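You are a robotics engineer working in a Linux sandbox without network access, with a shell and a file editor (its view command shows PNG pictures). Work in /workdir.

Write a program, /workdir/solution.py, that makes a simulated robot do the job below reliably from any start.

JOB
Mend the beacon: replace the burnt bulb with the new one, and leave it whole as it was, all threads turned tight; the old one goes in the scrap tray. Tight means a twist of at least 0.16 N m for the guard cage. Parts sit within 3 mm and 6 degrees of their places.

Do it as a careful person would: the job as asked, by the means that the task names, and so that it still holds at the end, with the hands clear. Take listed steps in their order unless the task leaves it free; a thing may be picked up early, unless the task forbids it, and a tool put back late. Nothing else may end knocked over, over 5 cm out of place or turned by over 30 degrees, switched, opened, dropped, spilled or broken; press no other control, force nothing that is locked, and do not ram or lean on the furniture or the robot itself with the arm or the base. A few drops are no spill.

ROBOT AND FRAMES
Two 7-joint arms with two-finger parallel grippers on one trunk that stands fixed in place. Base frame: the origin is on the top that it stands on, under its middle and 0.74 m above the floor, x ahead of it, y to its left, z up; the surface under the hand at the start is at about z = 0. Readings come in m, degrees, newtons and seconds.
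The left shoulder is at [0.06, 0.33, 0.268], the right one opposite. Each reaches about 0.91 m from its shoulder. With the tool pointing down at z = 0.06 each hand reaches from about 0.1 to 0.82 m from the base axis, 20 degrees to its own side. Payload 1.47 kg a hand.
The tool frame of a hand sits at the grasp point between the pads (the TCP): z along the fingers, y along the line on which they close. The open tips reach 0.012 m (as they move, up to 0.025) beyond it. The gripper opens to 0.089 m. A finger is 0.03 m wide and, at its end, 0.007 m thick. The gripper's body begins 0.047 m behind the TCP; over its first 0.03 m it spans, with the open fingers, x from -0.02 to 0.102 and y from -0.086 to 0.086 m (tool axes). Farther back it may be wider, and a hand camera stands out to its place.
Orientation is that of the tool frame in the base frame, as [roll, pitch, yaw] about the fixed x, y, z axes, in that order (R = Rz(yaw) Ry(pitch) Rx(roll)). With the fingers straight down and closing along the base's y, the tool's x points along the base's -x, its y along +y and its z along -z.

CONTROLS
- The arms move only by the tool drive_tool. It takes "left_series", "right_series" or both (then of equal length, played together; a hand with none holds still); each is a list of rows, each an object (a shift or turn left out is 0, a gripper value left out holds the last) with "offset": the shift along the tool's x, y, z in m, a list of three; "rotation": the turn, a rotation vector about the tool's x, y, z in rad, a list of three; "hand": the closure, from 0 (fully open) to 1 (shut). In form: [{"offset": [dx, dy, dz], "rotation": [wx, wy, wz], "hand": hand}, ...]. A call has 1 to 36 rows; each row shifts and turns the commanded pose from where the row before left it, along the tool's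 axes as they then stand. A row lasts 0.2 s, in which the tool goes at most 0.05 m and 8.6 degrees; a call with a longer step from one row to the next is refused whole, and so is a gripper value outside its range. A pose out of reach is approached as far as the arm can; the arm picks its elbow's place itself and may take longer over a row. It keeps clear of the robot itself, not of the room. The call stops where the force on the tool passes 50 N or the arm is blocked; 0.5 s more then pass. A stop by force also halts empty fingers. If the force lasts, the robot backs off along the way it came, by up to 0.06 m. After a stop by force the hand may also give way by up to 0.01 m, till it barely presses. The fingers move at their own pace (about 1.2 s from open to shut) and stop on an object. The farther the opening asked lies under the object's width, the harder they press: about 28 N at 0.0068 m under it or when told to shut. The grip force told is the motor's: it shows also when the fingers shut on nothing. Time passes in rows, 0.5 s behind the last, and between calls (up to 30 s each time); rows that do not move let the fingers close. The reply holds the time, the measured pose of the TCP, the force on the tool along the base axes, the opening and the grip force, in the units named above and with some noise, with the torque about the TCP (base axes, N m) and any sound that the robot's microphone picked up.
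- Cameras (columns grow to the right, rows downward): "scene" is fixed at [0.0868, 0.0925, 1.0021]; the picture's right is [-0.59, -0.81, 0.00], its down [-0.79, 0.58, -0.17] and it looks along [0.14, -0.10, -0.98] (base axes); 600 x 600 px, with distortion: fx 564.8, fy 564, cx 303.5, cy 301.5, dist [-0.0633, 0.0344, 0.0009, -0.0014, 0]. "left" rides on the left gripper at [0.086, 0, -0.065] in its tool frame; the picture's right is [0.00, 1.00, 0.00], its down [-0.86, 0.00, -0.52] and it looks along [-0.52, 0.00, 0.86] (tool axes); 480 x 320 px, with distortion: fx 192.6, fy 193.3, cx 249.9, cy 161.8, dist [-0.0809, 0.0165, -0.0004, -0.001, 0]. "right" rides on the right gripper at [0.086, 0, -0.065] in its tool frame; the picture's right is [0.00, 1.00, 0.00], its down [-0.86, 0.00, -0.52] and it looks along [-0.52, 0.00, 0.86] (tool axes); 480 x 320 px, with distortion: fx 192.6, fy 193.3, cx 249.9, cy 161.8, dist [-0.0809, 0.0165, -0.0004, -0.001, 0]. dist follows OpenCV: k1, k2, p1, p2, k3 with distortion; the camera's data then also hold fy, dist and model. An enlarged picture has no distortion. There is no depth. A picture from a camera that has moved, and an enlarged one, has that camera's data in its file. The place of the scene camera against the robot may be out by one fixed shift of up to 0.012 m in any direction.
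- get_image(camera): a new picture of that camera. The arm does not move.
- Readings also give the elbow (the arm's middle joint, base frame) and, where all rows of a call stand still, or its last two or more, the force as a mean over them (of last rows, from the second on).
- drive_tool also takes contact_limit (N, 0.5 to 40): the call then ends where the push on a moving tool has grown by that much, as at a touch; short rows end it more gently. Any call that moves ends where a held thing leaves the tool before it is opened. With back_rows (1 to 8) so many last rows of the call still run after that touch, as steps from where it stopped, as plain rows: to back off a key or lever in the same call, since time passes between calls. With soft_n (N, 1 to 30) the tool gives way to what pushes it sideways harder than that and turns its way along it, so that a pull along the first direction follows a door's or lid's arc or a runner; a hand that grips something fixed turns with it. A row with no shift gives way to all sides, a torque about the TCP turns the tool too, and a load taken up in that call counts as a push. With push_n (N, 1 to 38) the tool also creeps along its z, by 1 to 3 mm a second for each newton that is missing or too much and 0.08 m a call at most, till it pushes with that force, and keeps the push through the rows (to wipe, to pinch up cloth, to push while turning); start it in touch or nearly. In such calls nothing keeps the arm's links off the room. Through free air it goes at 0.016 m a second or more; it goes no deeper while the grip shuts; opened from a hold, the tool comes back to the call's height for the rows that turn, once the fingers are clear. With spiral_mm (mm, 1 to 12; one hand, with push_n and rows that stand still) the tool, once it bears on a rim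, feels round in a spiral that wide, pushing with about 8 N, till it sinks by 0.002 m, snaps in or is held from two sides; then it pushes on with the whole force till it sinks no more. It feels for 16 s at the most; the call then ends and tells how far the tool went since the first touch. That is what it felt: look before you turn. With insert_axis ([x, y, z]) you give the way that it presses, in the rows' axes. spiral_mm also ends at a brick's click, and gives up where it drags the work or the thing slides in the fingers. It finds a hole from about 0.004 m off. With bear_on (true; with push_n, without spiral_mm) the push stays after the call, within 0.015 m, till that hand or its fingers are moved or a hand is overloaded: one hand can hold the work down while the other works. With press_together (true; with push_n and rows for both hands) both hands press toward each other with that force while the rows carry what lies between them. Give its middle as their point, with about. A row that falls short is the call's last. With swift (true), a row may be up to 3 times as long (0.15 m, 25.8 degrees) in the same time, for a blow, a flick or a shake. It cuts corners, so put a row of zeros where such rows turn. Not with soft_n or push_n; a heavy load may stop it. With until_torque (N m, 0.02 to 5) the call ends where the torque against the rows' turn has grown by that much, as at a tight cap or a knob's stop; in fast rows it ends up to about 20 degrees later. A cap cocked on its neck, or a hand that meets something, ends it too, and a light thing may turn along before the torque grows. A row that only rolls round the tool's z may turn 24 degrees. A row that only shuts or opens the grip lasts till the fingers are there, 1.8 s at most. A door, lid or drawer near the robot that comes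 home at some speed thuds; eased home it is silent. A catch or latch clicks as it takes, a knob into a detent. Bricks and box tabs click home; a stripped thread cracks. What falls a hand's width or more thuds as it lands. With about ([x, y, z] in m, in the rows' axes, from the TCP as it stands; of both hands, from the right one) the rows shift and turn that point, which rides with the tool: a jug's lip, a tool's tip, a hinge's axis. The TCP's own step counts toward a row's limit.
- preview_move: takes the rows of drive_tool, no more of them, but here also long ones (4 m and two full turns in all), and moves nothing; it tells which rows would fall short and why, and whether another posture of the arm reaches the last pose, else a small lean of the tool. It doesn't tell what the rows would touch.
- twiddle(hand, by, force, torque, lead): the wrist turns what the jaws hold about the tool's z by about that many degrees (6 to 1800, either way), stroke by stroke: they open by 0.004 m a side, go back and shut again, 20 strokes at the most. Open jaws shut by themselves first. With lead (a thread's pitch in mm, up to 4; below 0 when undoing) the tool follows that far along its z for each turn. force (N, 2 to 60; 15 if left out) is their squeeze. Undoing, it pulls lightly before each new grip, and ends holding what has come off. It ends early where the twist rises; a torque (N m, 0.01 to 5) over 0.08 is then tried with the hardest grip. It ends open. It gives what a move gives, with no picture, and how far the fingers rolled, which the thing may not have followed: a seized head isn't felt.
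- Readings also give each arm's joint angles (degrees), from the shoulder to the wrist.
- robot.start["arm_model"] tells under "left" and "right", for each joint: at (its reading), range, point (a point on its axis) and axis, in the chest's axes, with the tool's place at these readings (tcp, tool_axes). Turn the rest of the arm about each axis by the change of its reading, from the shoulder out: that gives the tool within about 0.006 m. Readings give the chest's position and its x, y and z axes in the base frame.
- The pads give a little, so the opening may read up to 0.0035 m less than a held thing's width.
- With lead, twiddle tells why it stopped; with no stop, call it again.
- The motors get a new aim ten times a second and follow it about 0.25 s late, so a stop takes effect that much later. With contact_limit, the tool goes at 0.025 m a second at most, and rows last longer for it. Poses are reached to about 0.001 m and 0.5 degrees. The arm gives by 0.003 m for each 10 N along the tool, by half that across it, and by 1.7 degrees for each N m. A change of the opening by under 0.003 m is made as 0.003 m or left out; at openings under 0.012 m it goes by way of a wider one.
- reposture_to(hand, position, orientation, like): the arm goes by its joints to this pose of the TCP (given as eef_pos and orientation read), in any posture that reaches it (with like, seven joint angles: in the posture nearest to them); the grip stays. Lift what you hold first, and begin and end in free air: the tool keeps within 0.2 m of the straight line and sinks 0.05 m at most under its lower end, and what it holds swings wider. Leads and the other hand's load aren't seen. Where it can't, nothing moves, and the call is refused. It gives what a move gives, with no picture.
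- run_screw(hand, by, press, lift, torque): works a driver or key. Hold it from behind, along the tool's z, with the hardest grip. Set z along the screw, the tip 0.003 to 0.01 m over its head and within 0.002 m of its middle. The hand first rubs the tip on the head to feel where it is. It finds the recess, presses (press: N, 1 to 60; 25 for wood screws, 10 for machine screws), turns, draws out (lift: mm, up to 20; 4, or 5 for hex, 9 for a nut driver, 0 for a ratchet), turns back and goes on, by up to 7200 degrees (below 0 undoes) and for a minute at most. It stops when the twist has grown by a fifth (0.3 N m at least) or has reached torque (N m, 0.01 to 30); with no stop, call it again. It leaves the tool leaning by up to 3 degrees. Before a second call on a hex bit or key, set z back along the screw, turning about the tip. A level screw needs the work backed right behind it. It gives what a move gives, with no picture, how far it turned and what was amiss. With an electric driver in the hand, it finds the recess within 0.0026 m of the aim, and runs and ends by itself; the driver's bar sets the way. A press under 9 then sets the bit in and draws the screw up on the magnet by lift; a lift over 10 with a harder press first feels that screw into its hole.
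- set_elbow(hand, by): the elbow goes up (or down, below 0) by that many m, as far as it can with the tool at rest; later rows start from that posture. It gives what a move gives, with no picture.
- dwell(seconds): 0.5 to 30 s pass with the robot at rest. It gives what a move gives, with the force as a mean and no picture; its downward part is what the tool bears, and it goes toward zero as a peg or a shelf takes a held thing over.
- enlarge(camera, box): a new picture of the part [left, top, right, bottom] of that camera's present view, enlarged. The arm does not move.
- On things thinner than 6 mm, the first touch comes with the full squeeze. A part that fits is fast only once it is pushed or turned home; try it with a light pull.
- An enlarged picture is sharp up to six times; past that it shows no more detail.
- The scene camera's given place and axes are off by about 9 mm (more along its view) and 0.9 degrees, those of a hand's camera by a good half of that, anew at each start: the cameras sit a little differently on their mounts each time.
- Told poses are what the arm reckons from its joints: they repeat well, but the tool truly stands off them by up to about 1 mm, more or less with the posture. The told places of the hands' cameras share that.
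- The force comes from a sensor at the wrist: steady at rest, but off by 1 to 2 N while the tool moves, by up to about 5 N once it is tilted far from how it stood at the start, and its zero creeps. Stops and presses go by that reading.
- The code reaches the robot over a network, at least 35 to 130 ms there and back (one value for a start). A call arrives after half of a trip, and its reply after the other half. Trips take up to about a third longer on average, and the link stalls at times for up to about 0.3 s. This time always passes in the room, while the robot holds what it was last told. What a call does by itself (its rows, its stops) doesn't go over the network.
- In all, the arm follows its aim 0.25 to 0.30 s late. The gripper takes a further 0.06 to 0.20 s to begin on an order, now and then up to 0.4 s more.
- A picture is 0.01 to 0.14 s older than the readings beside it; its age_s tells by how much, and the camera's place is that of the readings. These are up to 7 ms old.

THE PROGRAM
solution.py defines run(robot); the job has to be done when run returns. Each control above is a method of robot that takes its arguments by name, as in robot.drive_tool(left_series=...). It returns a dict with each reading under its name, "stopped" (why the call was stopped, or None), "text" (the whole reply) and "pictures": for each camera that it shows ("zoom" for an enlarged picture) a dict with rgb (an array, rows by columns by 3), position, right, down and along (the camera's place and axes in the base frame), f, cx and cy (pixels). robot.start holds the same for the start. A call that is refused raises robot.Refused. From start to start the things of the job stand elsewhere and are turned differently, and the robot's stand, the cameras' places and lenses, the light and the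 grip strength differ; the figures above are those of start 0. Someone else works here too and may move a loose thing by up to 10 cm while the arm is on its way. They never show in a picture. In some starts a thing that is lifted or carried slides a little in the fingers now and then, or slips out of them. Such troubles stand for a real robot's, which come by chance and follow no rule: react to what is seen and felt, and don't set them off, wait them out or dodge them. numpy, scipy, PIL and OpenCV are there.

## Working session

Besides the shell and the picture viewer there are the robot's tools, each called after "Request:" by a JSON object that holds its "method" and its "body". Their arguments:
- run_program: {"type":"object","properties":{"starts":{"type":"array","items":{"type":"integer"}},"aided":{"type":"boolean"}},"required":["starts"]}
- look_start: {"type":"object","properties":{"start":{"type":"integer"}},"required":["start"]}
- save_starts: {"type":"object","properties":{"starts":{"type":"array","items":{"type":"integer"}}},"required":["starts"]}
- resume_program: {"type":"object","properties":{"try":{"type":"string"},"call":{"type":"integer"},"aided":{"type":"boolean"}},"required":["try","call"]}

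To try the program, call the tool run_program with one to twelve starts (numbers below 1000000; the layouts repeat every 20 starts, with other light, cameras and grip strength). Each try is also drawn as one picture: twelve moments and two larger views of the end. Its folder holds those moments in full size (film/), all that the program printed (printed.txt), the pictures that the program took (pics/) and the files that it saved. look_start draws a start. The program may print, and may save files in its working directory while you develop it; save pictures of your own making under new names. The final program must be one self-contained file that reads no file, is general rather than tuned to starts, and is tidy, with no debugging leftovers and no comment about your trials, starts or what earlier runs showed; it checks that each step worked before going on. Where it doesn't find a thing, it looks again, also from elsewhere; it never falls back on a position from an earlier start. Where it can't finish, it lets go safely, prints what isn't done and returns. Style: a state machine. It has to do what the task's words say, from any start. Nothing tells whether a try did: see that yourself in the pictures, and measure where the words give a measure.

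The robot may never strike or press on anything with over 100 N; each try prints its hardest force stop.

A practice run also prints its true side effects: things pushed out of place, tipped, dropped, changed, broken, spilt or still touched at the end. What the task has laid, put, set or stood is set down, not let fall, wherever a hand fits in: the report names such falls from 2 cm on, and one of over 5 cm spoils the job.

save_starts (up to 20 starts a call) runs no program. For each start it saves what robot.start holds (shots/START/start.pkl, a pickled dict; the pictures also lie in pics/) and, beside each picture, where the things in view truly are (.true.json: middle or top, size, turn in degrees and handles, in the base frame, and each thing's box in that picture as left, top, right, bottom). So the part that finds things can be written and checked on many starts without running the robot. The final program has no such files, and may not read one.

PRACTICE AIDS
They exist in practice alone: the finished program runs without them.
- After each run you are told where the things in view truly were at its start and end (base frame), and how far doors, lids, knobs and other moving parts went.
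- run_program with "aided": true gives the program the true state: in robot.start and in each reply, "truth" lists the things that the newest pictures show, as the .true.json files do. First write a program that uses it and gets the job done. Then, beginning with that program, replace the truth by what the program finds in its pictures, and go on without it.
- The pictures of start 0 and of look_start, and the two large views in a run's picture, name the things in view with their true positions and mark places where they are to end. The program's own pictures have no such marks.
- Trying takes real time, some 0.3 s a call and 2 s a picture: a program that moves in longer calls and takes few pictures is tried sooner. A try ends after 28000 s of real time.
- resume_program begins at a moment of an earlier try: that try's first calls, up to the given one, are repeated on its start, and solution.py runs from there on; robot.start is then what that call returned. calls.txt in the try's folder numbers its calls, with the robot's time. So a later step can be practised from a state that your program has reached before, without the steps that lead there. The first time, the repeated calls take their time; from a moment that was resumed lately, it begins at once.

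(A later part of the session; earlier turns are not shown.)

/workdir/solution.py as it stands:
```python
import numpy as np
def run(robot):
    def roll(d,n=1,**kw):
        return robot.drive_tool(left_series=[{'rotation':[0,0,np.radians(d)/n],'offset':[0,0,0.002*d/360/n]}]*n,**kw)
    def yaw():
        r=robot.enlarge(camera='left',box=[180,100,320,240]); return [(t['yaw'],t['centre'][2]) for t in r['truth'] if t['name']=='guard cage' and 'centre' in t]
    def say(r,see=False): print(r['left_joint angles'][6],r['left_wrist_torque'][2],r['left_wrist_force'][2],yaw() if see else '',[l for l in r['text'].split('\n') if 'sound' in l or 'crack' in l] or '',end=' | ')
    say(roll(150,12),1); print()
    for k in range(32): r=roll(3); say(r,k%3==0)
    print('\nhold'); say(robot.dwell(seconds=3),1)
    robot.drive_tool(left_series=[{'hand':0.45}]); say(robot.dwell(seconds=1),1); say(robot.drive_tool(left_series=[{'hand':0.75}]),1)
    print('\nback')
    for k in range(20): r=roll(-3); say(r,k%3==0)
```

```bash
cd /workdir && sed -n '/UNSCREW/,/LIFT guard/p' runs/018_start2/log.txt | grep -v dwell | cut -c1-140 | head -40; for k in 0 1 3; do sed -n '/UNSCREW/,/LIFT guard/p' runs/018_start$k/log.txt | grep -c "l 24"; done; grep -h "^torque\|free after" runs/014*/log.txt | paste - - | cut -c1-120
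```

```text
[ 47  105.8] UNSCREW guard cage TABLE left
[ 48  107.5]    l 5 {} p=(290.4 100.2 164.2) F=[0.1, 0.1, -0.3] Tz=0.0 w=0.054 j7=-128.3  
[ 49  109.1]    l 1 {} p=(290.5 100.1 164.3) F=[0.2, 0.0, -0.1] Tz=0.0 w=0.0319 j7=-128.3  
[ 50  114.5]    l 24 {} p=(290.5 100.0 166.1) F=[0.5, 0.2, 0.2] Tz=0.03 w=0.0311 j7=118.7  
[ 51  115.9]    l 1 {} p=(290.5 100.0 166.1) F=[0.0, 0.0, 0.0] Tz=0.0 w=0.0535 j7=118.7  
[ 52  119.1]    l 13 {} p=(290.2 99.7 166.5) F=[0.3, 0.2, 0.0] Tz=0.0 w=0.0535 j7=-109.1  
[ 57  124.8]    l 1 {} p=(290.3 99.9 166.8) F=[-0.4, 0.6, 0.2] Tz=0.0 w=0.0319 j7=-108.8  
[ 58  130.2]    l 24 {} p=(290.3 100.3 168.8) F=[0.6, 1.1, -0.1] Tz=0.03 w=0.0319 j7=140.5  
[ 63  136.0]    l 1 {} p=(290.3 100.3 168.7) F=[-0.1, 0.1, -0.1] Tz=0.0 w=0.054 j7=140.4  
[ 64  139.6]    l 15 {} p=(290.8 100.0 169.0) F=[0.1, 0.2, 0.0] Tz=-0.01 w=0.054 j7=-106.2  
[ 69  145.9]    l 1 {} p=(290.4 100.2 169.1) F=[-0.2, 0.4, -0.4] Tz=0.0 w=0.0316 j7=-105.9  
[ 70  151.4]    l 24 {} p=(290.5 100.1 171.2) F=[0.0, 0.4, -0.5] Tz=-0.02 w=0.0316 j7=140.0  
[ 75  156.9]    l 1 {} p=(290.5 100.1 171.2) F=[0.4, 0.0, -0.2] Tz=-0.01 w=0.0535 j7=140.4  
[ 76  160.5]    l 15 {} p=(290.6 100.1 171.1) F=[0.0, -0.1, -0.3] Tz=0.0 w=0.0535 j7=-106.1  
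[ 81  166.3]    l 1 {} p=(290.5 100.1 171.0) F=[-0.1, 0.2, -0.2] Tz=0.0 w=0.0319 j7=-106.2  
[ 82  171.9]    l 24 {} p=(290.4 99.4 173.0) F=[0.3, 0.1, -1.7] Tz=-0.01 w=0.0319 j7=140.1  
[ 87  178.2]    l 7 {'contact_limit': 8} p=(290.5 99.8 180.1) F=[0.3, 0.2, -1.7] Tz=0.0 w=0.0319 j7=140.1  
[ 91  182.6] LIFT guard cage TABLE left
4
4
4
free after 4 76.1	free after 4 72.4
torque [0.25, 0.27]	free after 4 69.9
free after 4 72.0	torque [0.27]
free after 4 69.8	free after 4 75.2
free after 4 73.1	free after 4 75.8
torque [0.24, 0.27]	free after 4 72.2
free after 4 76.3	
```

```bash
cd /workdir; ls; wc -l src/*.py; cat dev/build.sh; cat src/a_geometry.py src/b_shapes.py
```

```text
dev
log.txt
my
pics
runs
shots
solution.py
src
start0
  104 src/a_geometry.py
  190 src/b_shapes.py
  244 src/c_vision.py
  246 src/d_bench.py
  191 src/e_arm.py
  138 src/f_plan.py
  433 src/g_job.py
 1546 total
#!/bin/bash
# build.sh [extra dev files]: joins src/*.py into solution.py
cd /workdir; python3 - "$@" <<'PY'
import glob,sys
s='\n\n\n'.join(open(f).read().strip('\n') for f in sorted(glob.glob('src/*.py')))+'\n'
for f in sys.argv[1:]: s+=open('dev/'+f).read()
open('solution.py','w').write(s); compile(s,'solution.py','exec'); print(len(s.split('\n')),'lines')
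PY
"""Mends the beacon: takes it apart, swaps the bulb, and builds it up again with the cage turned tight.

Things are found by fitting models of their edges to the pictures of the hand's camera. A state machine moves one
part at a time and decides on each move from where the parts were last seen, so a part that has been shifted or has
slipped is simply found again and dealt with from where it is.
"""
import collections
import copy
import enum
import functools
import itertools

import cv2
import numpy as np
from scipy.spatial import cKDTree
from scipy.spatial.transform import Rotation

MM = 0.001
UP = np.array([0.0, 0.0, 1.0])


# ---------------------------------------------------------------- geometry

def unit(v):
    return v / np.maximum(np.linalg.norm(v, axis=-1, keepdims=True), 1e-12)


def frame(position=(0, 0, 0), rotation=None):
    """A 4 x 4 pose."""
    pose = np.eye(4)
    pose[:3, 3] = position
    if rotation is not None:
        pose[:3, :3] = rotation
    return pose


def inverse(pose):
    return frame(-pose[:3, :3].T @ pose[:3, 3], pose[:3, :3].T)


def apply(pose, points):
    return np.asarray(points) @ pose[:3, :3].T + pose[:3, 3]


def turned(axis, degrees):
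    return frame(rotation=Rotation.from_euler(axis, degrees, degrees=True).as_matrix())


def twist(x):
    """The pose for a shift x[:3] and a rotation vector x[3:]."""
    return frame(x[:3], Rotation.from_rotvec(x[3:6]).as_matrix())


def shifted(pose, shift):
    return frame(shift) @ pose


def at_height(pose, z):
    return shifted(pose, (z - pose[2, 3]) * UP)


def angle_between(a, b):
    return np.degrees(np.arccos(np.clip(unit(a) @ unit(b), -1, 1)))


def tilt(pose):
    return angle_between(pose[:3, 2], UP)


def plumb(pose):
    """The pose with its tilt taken out."""
    return frame(pose[:3, 3]) @ turned("z", bearing(pose[:3, 0]))


def bearing(v):
    return np.degrees(np.arctan2(v[1], v[0]))


def apart(a, b):
    """The distance between points as seen from above."""
    return np.linalg.norm(np.asarray(a)[..., :2] - np.asarray(b)[..., :2], axis=-1)


def wrap(angle, period=360):
    return (angle + period / 2) % period - period / 2


def grid(*ranges):
    return np.array(list(itertools.product(*ranges)), float)


def span(half, step):
    return np.arange(-round(half / step), round(half / step) + 1) * step


def between(low, high, step):
    return np.linspace(low, high, int(np.ceil(abs(high - low) / step)) + 1)


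def circle(radius, z, step):
    a = between(0, 2 * np.pi, step / max(radius, step))[:-1]
    return np.c_[radius * np.cos(a), radius * np.sin(a), np.full(len(a), z)]


# ---------------------------------------------------------------- shapes

class Shape:
    """What shows of a thing and what room it takes, given in mm in its own frame."""

    def __init__(self, spacing):
        self.spacing = spacing
        self.creases, self.walls, self.wires = np.zeros((0, 6)), np.zeros((0, 6)), np.zeros((0, 7))
        self.patches, self.cloud = np.zeros((0, 3)), np.zeros((0, 3))
        self.caps, self.solids = [], []

    def _samples(self, corners):
        corners, samples = np.array(corners, float), []
        for a, b in zip(corners, corners[1:]):
            n = max(1, round(np.linalg.norm(b - a) / self.spacing))
            samples += [np.r_[(a + (b - a) * (k + 0.5) / n) * MM, unit(b - a)] for k in range(n)]
        return np.array(samples)

    def path(self, corners):
        self.creases = np.vstack([self.creases, self._samples(corners)])

    def ring(self, radius, z, centre=(0, 0), sides=None):
        """A level circle, or a polygon with a side across x and this radius to its corners."""
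        sides = sides or max(16, round(2 * np.pi * radius / self.spacing))
        angles = (np.arange(sides + 1) + 0.5) * 2 * np.pi / sides
        self.path([(centre[0] + radius * np.cos(a), centre[1] + radius * np.sin(a), z) for a in angles])

    def rectangle(self, x, y, z):
        self.path([(x, y, z), (-x, y, z), (-x, -y, z), (x, -y, z), (x, y, z)])

    def wire(self, corners, radius):
        samples = self._samples(corners)
        self.wires = np.vstack([self.wires, np.c_[samples, np.full(len(samples), radius * MM)]])

    def wall(self, radius, low, high):
        """A cylinder whose outline shows."""
        self.walls = np.vstack([self.walls, self._samples([(radius, 0, low), (radius, 0, high)])])

    def cap(self, radius, low, high):
        """The upper half of a spheroid whose outline shows."""
        self.caps.append((np.array([radius, radius, high - low]) * MM, low * MM * UP))

    def solid(self, profile, bore=-1.0):
        """A turned body, as (radius, z) upward, which hides what is behind it."""
        self.solids.append((np.array(profile, float) * MM, bore * MM))

    def paint(self, *points):
        """Points that show the thing's colour."""
        self.patches = np.vstack([self.patches, np.vstack(points) * MM])

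    def fill(self, *points):
        """Points on the bounds of the room that the thing takes."""
        self.cloud = np.vstack([self.cloud, np.vstack(points) * MM])

    def envelope(self, profile):
        for (r0, z0), (r1, z1) in zip(profile, profile[1:]):
            for s in between(0, 1, 3 / np.hypot(r1 - r0, z1 - z0)):
                self.fill(circle(r0 + s * (r1 - r0), z0 + s * (z1 - z0), 3))

    def slab(self, x, y, z):
        self.fill(grid(between(-x, x, 2.5), between(-y, y, 2.5), [z]))

    def hides(self, points, eye, depth=0.1):
        """Which of the points the solids hide from the eye."""
        steps = np.r_[1 * MM, 2 * MM, np.arange(3 * MM, depth, 3 * MM)]
        rays = points[:, None] + steps[:, None] * unit(eye - points)[:, None]
        radius, z = np.hypot(rays[..., 0], rays[..., 1]), rays[..., 2]
        hidden = np.zeros(len(points), bool)
        for profile, bore in self.solids:
            outer = np.interp(z, profile[:, 1], profile[:, 0], left=0, right=0)
            hidden |= ((radius < outer - 0.3 * MM) & (radius > bore + 0.3 * MM)).any(axis=1)
        return hidden

    def edges(self, eye):
        """Points and directions of the edges and outlines, as they stand to the eye."""
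        found = [self.creases]
        across = unit(np.cross(self.wires[:, 3:6], eye - self.wires[:, :3])) * self.wires[:, 6:]
        walls = self.walls[self.walls[:, 0] < np.hypot(*eye[:2])]
        for side in (-1, 1):
            found.append(np.c_[self.wires[:, :3] + side * across, self.wires[:, 3:6]])
            a = np.arctan2(eye[1], eye[0]) + side * np.arccos(walls[:, 0] / np.hypot(*eye[:2]))
            found.append(np.c_[walls[:, 0] * np.cos(a), walls[:, 0] * np.sin(a), walls[:, 2:]])
        for radii, centre in self.caps:
            toward = (eye - centre) / radii
            share = min(1 / (toward @ toward), 0.9)
            u = unit(np.cross(toward, UP + 1e-6))
            v, a = np.cross(unit(toward), u), np.radians(np.arange(0, 360, 4))[:, None]
            rim = share * toward + np.sqrt(1 - share) * (np.cos(a) * u + np.sin(a) * v)
            found.append(np.c_[centre + rim * radii, unit((np.cos(a) * v - np.sin(a) * u) * radii)][rim[:, 2] > 0])
        return np.hsplit(np.vstack(found), 2)


def beacon_shape():
    shape = Shape(3.0)
    shape.rectangle(94.8, 65, 5.5)
    for side in (-1, 1):
        shape.ring(8, 9, (side * 82, 52))
        shape.ring(8, 9, (side * 82, -52))
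        shape.path([(side * x, y, 15) for x, y in ((54, -13.6), (73.8, -13.6), (73.8, 13.6), (54, 13.6))])
        shape.ring(6.1, 21.7, (side * 62, 0), sides=6)
        shape.fill(circle(7, 13, 3) + (side * 82, 52, 0), circle(7, 13, 3) + (side * 82, -52, 0))
    shape.ring(29, 69.5)
    shape.ring(26, 69.5)
    shape.solid([(54, 0), (54, 38), (49, 48), (43, 57.5)])
    shape.solid([(29, 57), (29, 69.2)], bore=26)
    shape.paint(circle(48, 51, 12))
    shape.slab(95, 65, 6)
    shape.slab(74, 14, 22)
    shape.slab(14, 72, 40)
    shape.envelope([(56, 0), (55, 40), (43, 58), (29, 58), (29, 70), (0, 70)])
    return shape


def cage_shape():
    shape = Shape(2.0)
    for radius, z in ((34, 0), (34, 15.3), (29.3, 0), (29.3, 15.3), (16.3, 77), (14.8, 96)):
        shape.ring(radius, z)
    shape.wall(34, 0, 15.3)
    shape.wall(16.3, 77, 94)
    for angle in range(0, 360, 60):
        shape.wire(apply(turned("z", angle), [(31.7, 0, 17), (31.7, 0, 62), (25.9, 0, 74), (17, 0, 77.4)]), 1.6)
    shape.solid([(34, 0.3), (34, 15)], bore=29.3)
    shape.solid([(16.3, 77.3), (16.3, 94), (14.8, 95.7)])
    shape.paint(circle(16.5, 85, 6), circle(9, 96, 6))
    shape.envelope([(34, 0), (34, 62), (27, 76), (16, 80), (16, 96), (0, 96)])
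    return shape


def dome_shape():
    shape = Shape(2.0)
    shape.ring(25.3, 0)
    shape.wall(25.8, 0, 57)
    shape.cap(25.1, 58, 75.3)
    shape.solid([(25.2, 0.3), (25.2, 55), (23, 62), (17.5, 68), (9, 72)])
    shape.paint(circle(25.4, 25, 12), circle(25.4, 45, 12), circle(18, 69, 12))
    shape.envelope([(26, 0), (26, 60), (18, 70), (0, 75)])
    return shape


def collar_shape():
    shape = Shape(2.0)
    for radius, z in ((20.5, 0.4), (14.4, 0), (19.7, 26), (13.4, 26)):
        shape.ring(radius, z)
    shape.wall(20.4, 1, 25)
    shape.solid([(20.2, 0.6), (20.2, 25.4)], bore=13.6)
    shape.paint(circle(17, 0, 8), circle(20.5, 16, 8), circle(17, 26, 8))
    shape.envelope([(20.5, 0), (20.5, 26), (0, 26)])
    return shape


def bulb_shape():
    shape = Shape(1.5)
    for radius, z in ((18.4, 0), (18.4, 4.6), (4.9, 58.3)):
        shape.ring(radius, z)
    shape.ring(12.5, 57.6, sides=6)
    for angle in range(0, 360, 60):
        shape.path(apply(turned("z", angle + 30), [(12.5, 0, 14), (12.5, 0, 57.6)]))
        for z in (22.2, 32.2, 42.2, 52.2):
            chip = [(11.3, 3.2 * a, z + 3.6 * b) for a, b in ((-1, -1), (1, -1), (1, 1), (-1, 1), (-1, -1))]
            shape.path(apply(turned("z", angle), chip))
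    shape.solid([(18.4, 0.3), (18.4, 4.3)])
    shape.solid([(11.3, 3), (11.3, 57.3)])
    shape.paint(circle(11.6, 27, 5), circle(11.6, 37, 5), circle(11.6, 47, 5), circle(8, 58, 8))
    shape.envelope([(19, 0), (19, 5), (12.5, 5), (12.5, 58), (0, 58)])
    return shape


def tray_shape():
    shape = Shape(4.0)
    shape.rectangle(74.5, 59.5, 29)
    shape.paint(grid([-50, -25, 0, 25, 50], [-35, 0, 35], [4]))
    shape.slab(72, 57, 4)
    for side in (-1, 1):
        shape.fill(grid([side * 72, side * 75], between(-60, 60, 2.5), [30]),
                   grid(between(-75, 75, 2.5), [side * 57, side * 60], [30]))
    return shape


def leaflet_shape():
    """An easel that faces its own -y."""
    shape = Shape(8.0)
    foot, head = np.array([0, -96.5, 1]), np.array([0, 72, 265])
    width = np.array([210, 0, 0])
    shape.path([head - width, foot - width, foot + width, head + width])
    shape.paint([foot + a * width + b * (head - foot) for a, b in grid(span(0.9, 0.15), [0.08, 0.3, 0.5])])
    shape.fill([foot + a * width + b * (head - foot) for a, b in grid(span(1, 0.0125), between(0, 1, 0.02))])
    shape.fill(grid(between(-210, 210, 2.5), between(60, 97, 2.5), [265]))
    return shape
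```

```bash
cd /workdir; cat src/c_vision.py src/d_bench.py
```

```text
# ---------------------------------------------------------------- vision

COARSE = np.array([5, 4, 3, 2, 1.5, 1, 1, 0.7]) * MM    # how far edges are looked for, round by round of a fit
FINE = np.array([2, 1.5, 1, 1, 0.7, 0.6]) * MM
HELD = 0.01                                             # the spread of what a fit may not change

COLOURS = {                                             # red, green and blue are shares of the table's grey
    "orange": lambda r, g, b: (r - b > 0.45 * r) & (g - b > 0.2 * r),
    "red": lambda r, g, b: (r - g > 0.3 * r + 0.05) & (g - b < 0.2 * r),
    "blue": lambda r, g, b: b - r > 0.35 * b + 0.03,
    "light": lambda r, g, b: (r > 1.1) & (g > 0.95) & (r > 0.9 * b),
    "dark": lambda r, g, b: (g < 0.72) & (b < 0.65) & (r - g < 0.5),
    "steel": lambda r, g, b: (r < 1.15 * b) & (r > 0.55 * b) & (g > 0.3),
}


def finger_reach(opening):
    """How far the tips stand beyond the TCP; their links swing as they close."""
    return np.sqrt(0.055 ** 2 - (opening / 2 - 0.009) ** 2) - 0.030


def finger_boxes(opening):
    """Corners (low, high) of boxes round the fingers and the palm, in the tool frame."""
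    half, tip = opening / 2, finger_reach(opening)
    boxes = [((-0.025, -0.086, -0.08), (0.022, 0.086, -0.046))]
    for depth, outer, top, bottom in ((0.0155, half + 0.008, tip - 0.012, tip),
                                      (0.016, half + 0.017, tip - 0.036, tip - 0.012),
                                      (0.02, half + 0.03, tip - 0.05, tip - 0.036),
                                      (0.02, half + 0.045, -0.046, tip - 0.05)):
        boxes.append(((-depth, half, top), (depth, outer, bottom)))
        boxes.append(((-depth, -outer, top), (depth, -half, bottom)))
    return np.array(boxes)


def camera_pose(picture):
    return frame(picture["position"], np.column_stack([picture[axis] for axis in ("right", "down", "along")]))


class View:
    """An undistorted picture from a hand's camera; mount is the correction to that camera's told place."""

    def __init__(self, picture, mount, tool, opening, grey=None):
        self.told, self.mount, self.tool = camera_pose(picture), mount, tool
        self.focal, self.centre = picture["f"], np.array([picture["cx"], picture["cy"]])
        self.size, self.slack = np.array(picture["rgb"].shape[1::-1]), 1.0     # an edge is true to `slack` pixels
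        self.hand_depth = self._hand_depth(opening)
        self.rgb = cv2.GaussianBlur(picture["rgb"].astype(np.float32), (0, 0), 0.9)
        self._find_edges(self.rgb, 180 / (cv2.GaussianBlur(self.rgb, (0, 0), 10) + 50))
        self.grey = np.median(self.rgb[np.isinf(self.hand_depth)], axis=0) if grey is None else grey
        self.colours = {name: test(*np.moveaxis(self.rgb / self.grey, 2, 0)) for name, test in COLOURS.items()}

    @property
    def pose(self):
        return self.told @ self.mount

    def _rays(self, pixels):
        return np.concatenate([(pixels - self.centre) / self.focal, np.ones_like(pixels[..., :1])], -1)

    def _hand_depth(self, opening):
        """For each pixel, the depth at which the hand blocks the view."""
        camera = inverse(self.tool) @ self.pose
        pixels = np.dstack(np.meshgrid(*(np.arange(0.5, n, 2) for n in self.size)))
        rays = self._rays(pixels) @ camera[:3, :3].T
        depth = np.full(rays.shape[:2], np.inf, np.float32)
        for box in finger_boxes(opening):
            cuts = (box - camera[:3, 3])[:, None, None] / np.where(rays == 0, 1e-9, rays)
            enter, leave = cuts.min(axis=0).max(axis=-1), cuts.max(axis=0).min(axis=-1)
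            depth = np.where((0 < enter) & (enter < leave), np.minimum(depth, enter), depth)
        return cv2.erode(cv2.resize(depth, tuple(self.size.tolist()), interpolation=cv2.INTER_NEAREST), np.ones((3, 3)))

    def _find_edges(self, image, gain=1):
        """Keeps the gradients and, for each of eight directions, the distance to the nearest edge with that normal."""
        self.gradients = [gain * cv2.Sobel(image, cv2.CV_32F, *order, scale=1 / 8) for order in ((1, 0), (0, 1))]
        self.faintest = max(2.0, 3.2 * np.percentile(np.linalg.norm(np.dstack(self.gradients), axis=2), 25))
        channel = np.hypot(*self.gradients).argmax(axis=2)[..., None]
        dx, dy = (np.take_along_axis(g, channel, 2)[..., 0] for g in self.gradients)
        edges = cv2.Canny((dx * 32).astype(np.int16), (dy * 32).astype(np.int16),
                          24 * self.faintest, 40 * self.faintest, L2gradient=True) > 0
        normal = np.degrees(np.arctan2(dy, dx))
        self.edge_distances = np.array([
            cv2.distanceTransform((~edges | (np.abs(wrap(normal - 22.5 * k, 180)) > 22)).astype(np.uint8),
                                  cv2.DIST_L2, 3) for k in range(8)])

    def silhouettes(self, colour):
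        """This view reduced to the filled outlines of what has the colour."""
        mask = cv2.morphologyEx(self.colours[colour].astype(np.uint8), cv2.MORPH_CLOSE, np.ones((5, 5)))
        contours = cv2.findContours(mask, cv2.RETR_EXTERNAL, cv2.CHAIN_APPROX_SIMPLE)[0]
        view = copy.copy(self)
        view.hand_depth = cv2.erode(self.hand_depth, np.ones((25, 25)))
        filled = cv2.drawContours(np.zeros_like(self.rgb), contours, -1, (100, 100, 100), cv2.FILLED)
        view._find_edges(cv2.GaussianBlur(cv2.drawContours(filled, contours, -1, (25, 25, 25)), (0, 0), 0.9))
        view.slack = 2.0
        return view

    def pixels(self, points):
        """Pixels of points given in the camera's frame."""
        return self.centre + self.focal * points[..., :2] / np.maximum(points[..., 2:], 1e-3)

    def project(self, points):
        return self.pixels(apply(inverse(self.pose), points))

    def pixel_size(self, point):
        return np.linalg.norm(point - self.pose[:3, 3]) / self.focal

    def locate(self, points):
        """Rows and columns of the points, and which are in the picture and not behind the hand."""
        points = apply(inverse(self.pose), points)
        pixels = self.pixels(points)
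        u, v = np.moveaxis(np.clip(pixels + 0.5, 0, self.size - 1).astype(int), -1, 0)
        inside = (u > 2) & (v > 2) & (u < self.size[0] - 3) & (v < self.size[1] - 3)
        return v, u, inside & (points[..., 2] < self.hand_depth[v, u])

    def unhidden(self, points, shape, pose, others):
        """Which own-frame points of a shape neither it nor one of the other (shape, pose) pairs hides."""
        eye = self.pose[:3, 3]
        shown = ~shape.hides(points, apply(inverse(pose), eye))
        for other, place in others:
            shown &= ~other.hides(apply(inverse(place) @ pose, points), apply(inverse(place), eye), 0.18)
        return shown

    def outline(self, shape, pose, others=(), thinning=1):
        """The shape's unhidden edges at this pose: own-frame points, their pixels and their normals."""
        points, directions = (a[::thinning] for a in shape.edges(apply(inverse(pose), self.pose[:3, 3])))
        shown = self.unhidden(points, shape, pose, others)
        points, directions = points[shown], directions[shown]
        pixels = self.project(apply(pose, points))
        along = self.project(apply(pose, points + 1e-4 * directions)) - pixels
        return points, pixels, unit(along[:, ::-1] * [1, -1])

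    def match(self, shape, pose, others, reach):
        """For each edge point in sight: the point, its pixel and normal, and the nearest edge's offset and weight."""
        points, pixels, normals = self.outline(shape, pose, others)
        seen = self.locate(apply(pose, points))[2]
        points, pixels, normals = points[seen], pixels[seen], normals[seen]
        if not seen.any():
            return points, pixels, normals, np.zeros(0), np.zeros(0)
        steps = span(reach + 1, 0.5)
        line = (pixels[:, None] + steps[:, None] * normals[:, None]).astype(np.float32)
        dx, dy = (cv2.remap(g, line[..., 0], line[..., 1], cv2.INTER_LINEAR) for g in self.gradients)
        nx, ny = normals[:, 0, None, None], normals[:, 1, None, None]
        across, along = np.linalg.norm(dx * nx + dy * ny, axis=2), np.linalg.norm(dx * ny - dy * nx, axis=2)
        before, here, after = across[:, :-2], across[:, 1:-1], across[:, 2:]
        peak = (here >= before) & (here > after) & (here > self.faintest) & (here > 2 * along[:, 1:-1])
        weight = peak * here / (here + 3 * self.faintest)
        best = np.arange(len(pixels)), (weight * np.exp(-(steps[1:-1] / reach) ** 2)).argmax(axis=1)
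        curvature = np.minimum(before[best] - 2 * here[best] + after[best], -1e-6)
        offset = steps[1:-1][best[1]] + np.clip(0.25 * (before[best] - after[best]) / curvature, -0.5, 0.5)
        return points, pixels, normals, offset, weight[best]

    def coloured(self, thing, pose, shifts, others):
        """For each shift, how well the thing's place has its colour, from 0 to 1."""
        if thing.colour is None:
            return np.ones(len(shifts))
        patches = thing.shape.patches[self.unhidden(thing.shape.patches, thing.shape, pose, others)]
        v, u, seen = self.locate(apply(pose, patches) + shifts[:, None])
        share = (self.colours[thing.colour][v, u] & seen).sum(axis=1) / np.maximum(seen.sum(axis=1), 3)
        return np.minimum(1, share / 0.55)

    def likeness(self, thing, pose, others=()):
        """How well the picture shows the thing at this pose, from 0 to 1."""
        reach = max(self.slack, 0.5 * MM / self.pixel_size(pose[:3, 3]))
        *_, offset, weight = self.match(thing.shape, pose, others, reach)
        edges = np.sum((weight > 0) & (np.abs(offset) < reach)) / max(len(offset), 40)
        return edges * self.coloured(thing, pose, np.zeros((1, 3)), others)[0]

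    def rough_likeness(self, thing, pose, shifts, tolerance, others):
        """A quick likeness for each of many shifts of one pose."""
        scores = self.coloured(thing, pose, shifts, others)
        likely = scores > 0.4
        if not likely.any():
            return 0 * scores
        thinning = 1 + (len(thing.shape.creases) + 2 * len(thing.shape.wires)) // 170
        points, _, normals = self.outline(thing.shape, pose, others, thinning)
        bins = np.round(np.degrees(np.arctan2(normals[:, 1], normals[:, 0])) / 22.5).astype(int) % 8
        v, u, seen = self.locate(apply(pose, points) + shifts[likely, None])
        reach = max(2.0, tolerance / self.pixel_size(pose[:3, 3]))
        hits = np.maximum(0, 1 - (self.edge_distances[bins, v, u] / reach) ** 2) * seen
        scores[likely] *= hits.sum(axis=1) / np.maximum(seen.sum(axis=1), max(0.5 * len(points), 20))
        return scores * likely


def scan(views, thing, poses, shifts, tolerance, others=()):
    """Tries every pose with every shift; gives (score, pose) of each pose's best shift."""
    results = []
    for pose in poses:
        scores = np.mean([view.rough_likeness(thing, pose, shifts, tolerance, others) for view in views], axis=0)
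        results.append((scores.max(), shifted(pose, shifts[scores.argmax()])))
    return results


def best(results, count=1):
    return sorted(results, key=lambda result: -result[0])[:count]


def prefer(expected, unexpected):
    """The best (likeness, pose); an unexpected one has to be clearly better."""
    return max([(likeness + 0.07, likeness, pose) for likeness, pose in expected]
               + [(likeness, likeness, pose) for likeness, pose in unexpected], key=lambda result: result[0])[1:]


def adjust(sights, spread, reaches):
    """Fits parameters x, expected within `spread` of zero, so that the edges of shapes meet those in pictures.

    Each sight is (view, shape, others, place); place(x) gives the shape's pose and the camera's mount.
    """
    x = np.zeros(len(spread))
    for reach in reaches:
        terms = []
        for view, shape, others, place in sights:
            pose, view.mount = place(x)
            size = view.pixel_size(pose[:3, 3])
            within = max(1.5 * view.slack, reach / size)
            points, pixels, normals, offset, weight = view.match(shape, pose, others, within)
            slopes = []
            for nudge in np.eye(len(x)) * 1e-5:
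                moved, mount = place(x + nudge)
                slopes.append(((view.pixels(apply(inverse(view.told @ mount) @ moved, points)) - pixels)
                               * normals).sum(axis=1) / 1e-5)
            noise = 0.8 + 0.5 * MM / size
            terms.append(np.c_[np.transpose(slopes), offset, weight / noise ** 2, np.full(len(offset), within)])
        terms = np.vstack(terms)
        slopes, (offset, weight, within) = terms[:, :-3], terms[:, -3:].T
        step = np.zeros(len(x))
        for _ in range(4):
            robust = weight / (1 + (2.5 * (offset - slopes @ step) / within) ** 2)
            step = np.linalg.solve(slopes.T @ (robust[:, None] * slopes) + np.diag(1 / np.square(spread)),
                                   slopes.T @ (robust * offset) - x / np.square(spread))
        x += step
    return x


def refine(views, thing, pose, spread, others=(), about=None, reaches=FINE):
    """Fits a pose that may shift (mm) and turn (degrees) by `spread` along the axes of the frame `about`.

    Gives (likeness, pose).
    """
    about = frame(pose[:3, 3]) if about is None else about
    local = inverse(about) @ pose
    sights = [(view, thing.shape, others, lambda x, mount=view.mount: (about @ twist(x) @ local, mount))
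              for view in views]
    pose = about @ twist(adjust(sights, np.r_[np.multiply(spread[:3], MM), np.radians(spread[3:])], reaches)) @ local
    return np.mean([view.likeness(thing, pose, others) for view in views]), pose


# ---------------------------------------------------------------- the things on the bench

SURE, LIKELY = 0.5, 0.3         # likenesses that prove a thing's pose, or make it worth a closer look
PITCH, THREAD = 0.002, 0.006    # of the cage's thread: its rise per turn and in all
CELL = 0.004                    # of the height map
MAP_CORNER, MAP_SIZE = np.array([-0.3, -1.0]), np.array([350, 500])


class Thing:
    def __init__(self, name, shape, colour):
        self.name, self.shape, self.colour = name, shape, colour
        self.pose = None

    def points(self, pose=None):
        return apply(self.pose if pose is None else pose, self.shape.cloud)


class Part(Thing):
    """A loose part, with its origin in the middle of its foot and z along its axis.

    width: between the jaws; floor: how near its foot the fingers may come; seat: its foot's height in the beacon;
    lying: its tilt when it lies on its side; sides: 6, or 0 for a round part.
    """

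    def __init__(self, name, shape, colour, width, floor, seat, lying, sides):
        super().__init__(name, shape, colour)
        self.width, self.floor, self.seat, self.lying, self.sides = width, floor, seat, lying, sides
        self.height = shape.cloud[:, 2].max()
        self.shaded = Thing(name, shape, None)      # in the hand's shadow its colour tells nothing

    def middle(self, pose=None):
        return apply(self.pose if pose is None else pose, self.height / 2 * UP)

    def attitudes(self, tilts, spin_step=15):
        """The part's poses at these tilts in all headings, resting on z = 0 with its middle over the origin."""
        poses = []
        for angle in tilts:
            for heading in range(0, 360, 15) if angle else [0]:
                for spin in range(0, 60, 30 if angle else spin_step) if self.sides else [0]:
                    pose = turned("z", heading) @ turned("y", angle) @ turned("z", spin)
                    poses.append(shifted(pose, -np.r_[self.middle(pose)[:2], self.points(pose)[:, 2].min()]))
        return poses


class HeightMap:
    """How high things stand over the table, widened by a margin."""

    def __init__(self, points, margin):
        heights = np.zeros(MAP_SIZE, np.float32)
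        np.maximum.at(heights, self._cells(points), points[:, 2])
        size = 2 * round(margin / CELL) + 1
        self.heights = cv2.dilate(heights, cv2.getStructuringElement(cv2.MORPH_ELLIPSE, (size, size)))

    @staticmethod
    def _cells(points):
        return tuple(np.clip((points[:, :2] - MAP_CORNER) / CELL, 0, MAP_SIZE - 1).astype(int).T)

    def clearance(self, points):
        return np.min(points[:, 2] - self.heights[self._cells(points)])


class Bench:
    """What is known of the things. The pose of a part is None while it is held."""

    def __init__(self):
        self.beacon = Thing("beacon", beacon_shape(), "orange")
        self.tray = Thing("scrap tray", tray_shape(), "red")
        self.leaflet = Thing("leaflet", leaflet_shape(), "light")
        self.cage = Part("guard cage", cage_shape(), "steel", 0.032, 0.081, 0.058, 96, 6)
        self.dome = Part("dome", dome_shape(), "red", 0.051, 0.030, 0.058, 90, 0)
        self.collar = Part("holding collar", collar_shape(), "blue", 0.041, 0.012, 0.0625, 90, 0)
        self.burnt = Part("burnt bulb", bulb_shape(), "dark", 0.0217, 0.022, 0.058, 97, 6)
        self.bulb = Part("new bulb", bulb_shape(), "light", 0.0217, 0.022, 0.058, 97, 6)
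        self.parts = [self.burnt, self.bulb, self.collar, self.dome, self.cage]

    def things(self, but=None):
        return [t for t in (self.beacon, self.tray, self.leaflet, *self.parts) if t.pose is not None and t is not but]

    def others(self, thing, point):
        """(shape, pose) of what may hide a thing that is at this point."""
        return [(t.shape, t.pose) for t in self.things(but=thing)
                if t.shape.solids and apart(t.pose[:3, 3], point) < 0.16]

    def heights(self, margin, but=None):
        return HeightMap(np.vstack([np.zeros((1, 3))] + [t.points() for t in self.things(but)]), margin)

    def socket(self, z=0.0):
        return shifted(self.beacon.pose, z * UP)

    def place_beacon(self, pose):
        """Corrects the beacon's pose, and with it those of the parts on it."""
        for part in self.stack():
            part.pose = pose @ inverse(self.beacon.pose) @ part.pose
        self.beacon.pose = pose

    def on_beacon(self, part):
        return part.pose is not None and apart(part.middle(), self.socket()[:3, 3]) < 0.045 and part.middle()[2] > 0.06

    def stack(self):
        """The parts on the beacon, innermost first."""
        return [part for part in self.parts if self.on_beacon(part)]

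    def top(self):
        return max(thing.points()[:, 2].max() for thing in [self.beacon] + self.stack())

    def on_thread(self):
        """Whether the cage rests on its thread or is screwed on."""
        cage = self.cage
        return (self.on_beacon(cage) and apart(cage.pose[:3, 3], self.socket()[:3, 3]) < 0.004
                and cage.pose[2, 3] < cage.seat + THREAD + 0.003)

    def seated(self, part):
        return (part.pose is not None and tilt(part.pose) < 4
                and np.linalg.norm(part.pose[:3, 3] - self.socket(part.seat)[:3, 3]) < 0.0028)

    def in_tray(self, part):
        if part.pose is None:
            return False
        points = apply(inverse(self.tray.pose), part.points())
        return (np.abs(points[:, :2]) < (0.076, 0.061)).all() and points[:, 2].min() < 0.012

    def note(self, part, pose):
        """Records where a part was seen, without the slight errors of height and tilt that pictures leave."""
        if tilt(pose) < 5:
            pose = plumb(pose if pose[2, 3] > 0.003 else at_height(pose, 0))
        part.pose = pose
        if part is self.cage and self.on_thread():
            part.pose = frame(self.socket(pose[2, 3])[:3, 3], plumb(pose)[:3, :3])

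    def find_flat(self, view, thing, yaws):
        """The likeness and pose of a thing that stays flat on the table."""
        nearest = self.beacon.pose[0, 3] + 0.08 if thing is self.leaflet else 0.05
        places = grid(between(nearest, 0.85, 0.007), span(0.65, 0.007), [0])
        v, u, _ = view.locate(places)
        patch = cv2.morphologyEx(view.colours[thing.colour].astype(np.uint8), cv2.MORPH_OPEN, np.ones((3, 3)))
        places = places[cv2.dilate(patch, np.ones((25, 25)))[v, u] > 0]
        if not len(places):
            return 0.0, None
        if thing is not self.beacon:
            view = view.silhouettes(thing.colour)
        centre = places.mean(axis=0)
        rough = scan([view], thing, [shifted(turned("z", yaw), centre) for yaw in yaws], places - centre, 0.012)
        return best([refine([view], thing, pose, (10, 10, HELD, HELD, HELD, 4), reaches=2 * COARSE)
                     for _, pose in best(rough, 4)])[0]

    def candidates(self, view, part, centre, radius, tilts):
        """Places round the centre, on the table or on the beacon, where the view seems to show the part."""
        rough, poses = [], part.attitudes(tilts)
        shifts = grid(span(0.03, 0.003), span(0.03, 0.003), [0])
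        tall = HeightMap(np.vstack([t.points() for t in (self.beacon, self.leaflet) if t.pose is not None]), 0)
        for tile in centre * (1, 1, 0) + grid(span(radius, 0.06), span(radius, 0.06), [0]):
            if view.locate(tile)[2]:
                found = scan([view], part, [shifted(p, tile) for p in poses], shifts, 0.004, self.others(part, tile))
                rough += best([f for f in found if tall.clearance(part.middle(f[1])[None]) > -0.01])
        socket = self.socket(part.seat)[:3, 3]
        if apart(socket, centre) < radius:
            shifts = grid(span(0.015, 0.003), span(0.015, 0.003), between(0, 0.06, 0.004))
            for poses in (part.attitudes([0]), part.attitudes([20, part.lying])):
                rough += best(scan([view], part, [shifted(p, socket) for p in poses], shifts, 0.004,
                                   self.others(part, socket)))
        return best([self.settle([view], part, pose) for score, pose in best(rough, 6) if score > LIKELY], 3)

    def settle(self, views, part, pose, reaches=COARSE):
        """Refines a part's pose; one view tells little of its height and tilt."""
        high, lean = (0.7, 1.5) if len(views) == 1 else (5, 8)
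        others = self.others(part, pose[:3, 3])
        return refine(views, part, pose, (5, 5, high, lean, lean, 10), others, frame(part.middle(pose)), reaches)

    def pinpoint(self, views, part, pose):
        """The likeness and pose, at any tilt, of a part that is near this pose in views from different sides."""
        def judged(start):
            fit = self.settle(views, part, start)[1]
            return np.mean([refine([view], part, fit, (1, 1, 1, 0.3, 0.3, 1), others)[0] for view in views]), fit

        middle, others = part.middle(pose), self.others(part, pose[:3, 3])
        results = [judged(pose)]
        for tilts, rise in (([0], 0.045), ((12, 25, 42, 60, 78, part.lying), 0.018)):
            if best(results)[0][0] < SURE + 0.13:
                poses = [shifted(p, middle - part.middle(p)) for p in part.attitudes(tilts)]
                shifts = grid(span(0.018, 0.003), span(0.018, 0.003), span(rise, 0.003))
                results += [judged(found) for _, found in best(scan(views, part, poses, shifts, 0.004, others), 5)]
        return best(results)[0]

    def confirm(self, view, part):
        """The likeness and pose of a part that should be about where it was seen."""
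        others = self.others(part, part.pose[:3, 3])
        spins = [turned("z", spin) for spin in ([0, 12, 24, 36, 48] if part.sides else [0])]
        shifts, expected = grid(span(0.024, 0.002), span(0.024, 0.002), [0]), []
        if self.on_beacon(part):
            shifts = grid(span(0.004, 0.002), span(0.004, 0.002), span(0.014, 0.002))
            home = scan([view], part, [self.socket(part.seat) @ spin for spin in spins], np.zeros((1, 3)), 0.002, others)
            expected = [refine([view], part, best(home)[0][1], (0.5, 0.5, 0.3, 0.3, 0.3, 5), others)]
        rough = scan([view], part, [part.pose @ spin for spin in spins], shifts, 0.003, others)
        starts = [part.pose] + [pose for _, pose in best(rough, 3)]
        return prefer(expected, [self.settle([view], part, pose, COARSE[2:]) for pose in starts])

    def between_jaws(self, view, part):
        """The likeness and pose of a part that the open hand stands round."""
        return refine([view], part.shaded, part.pose, (3, 3, 0.7, 1.5, 1.5, 5), self.others(part, part.pose[:3, 3]),
                      frame(part.middle()), COARSE[2:])

    def in_hand(self, view, part, hold):
        """The likeness and the pose in the tool frame of a held part, which may have slid and swung."""
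        pinch, pose = view.tool @ frame((0, 0, 0.012)), view.tool @ hold
        others, shaded = self.others(part, pinch[:3, 3]), part.shaded
        spins = [turned("z", spin) for spin in ([0, 15, 30, 45] if part.sides else [0])]
        slides = between(-0.012, 0.036, 0.001)

        def fits(swings, across, count):
            poses = [pinch @ turned("y", swing) @ inverse(pinch) @ pose @ spin for swing in swings for spin in spins]
            shifts = grid(across, [0], slides) @ view.tool[:3, :3].T
            return [found for _, found in best(scan([view], shaded, poses, shifts, 0.002, others), count)]

        straight = [refine([view], shaded, start, (0.4, 0.3, 2, 0.2, 0.2, 3), others, pinch)
                    for start in [pose] + fits([0], [0], 2)]
        askew = [refine([view], shaded, start, (2, 0.3, 3, 0.7, 3, 3), others, pinch, COARSE[2:])
                 for start in [best(straight)[0][1]] + fits(span(36, 6), span(0.014, 0.002), 4)]
        likeness, pose = prefer(straight, askew)
        return likeness, inverse(view.tool) @ pose

    def sight_beacon(self, view, load):
        """Corrects the beacon's place by a view past the load, a (shape, pose) pair."""
        others = [load] + [(part.shape, part.pose) for part in self.stack()]
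        likeness, pose = refine([view], self.beacon, self.beacon.pose, (1, 1, HELD, HELD, HELD, HELD), others)
        if likeness > SURE:
            self.place_beacon(plumb(at_height(pose, 0)))

    def calibrate(self, views):
        """Fits the camera's mount and the beacon's pose to views from all sides; gives the likeness and both."""
        beacon, stack = self.beacon, [(part.shape, part.pose) for part in self.stack()]
        shifts = grid(span(0.024, 0.002), span(0.024, 0.002), [0])
        seen = [scan([view], beacon, [beacon.pose], shifts, 0.005, stack)[0][1][:3, 3] for view in views]
        start = frame(np.mean(seen, axis=0), beacon.pose[:3, :3])

        def placed(z):
            return lambda x: (start @ twist([x[6], x[7], z, 0, 0, x[8]]), twist(x[:6]))

        spread = [0.004, 0.004, 0.008, 0.01, 0.01, 0.01, 0.004, 0.004, 0.02]
        sights = [(view, beacon.shape, stack, placed(0)) for view in views]
        if self.seated(self.cage):
            sights += [(view, self.cage.shape, stack[:-1], placed(self.cage.seat)) for view in views]
        x = adjust(sights, spread, np.r_[0.01, 0.008, 0.006, COARSE, FINE[-2:]])
        pose, mount = placed(0)(x)
        return min(view.likeness(beacon, pose, stack) for view in views), mount, pose
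```

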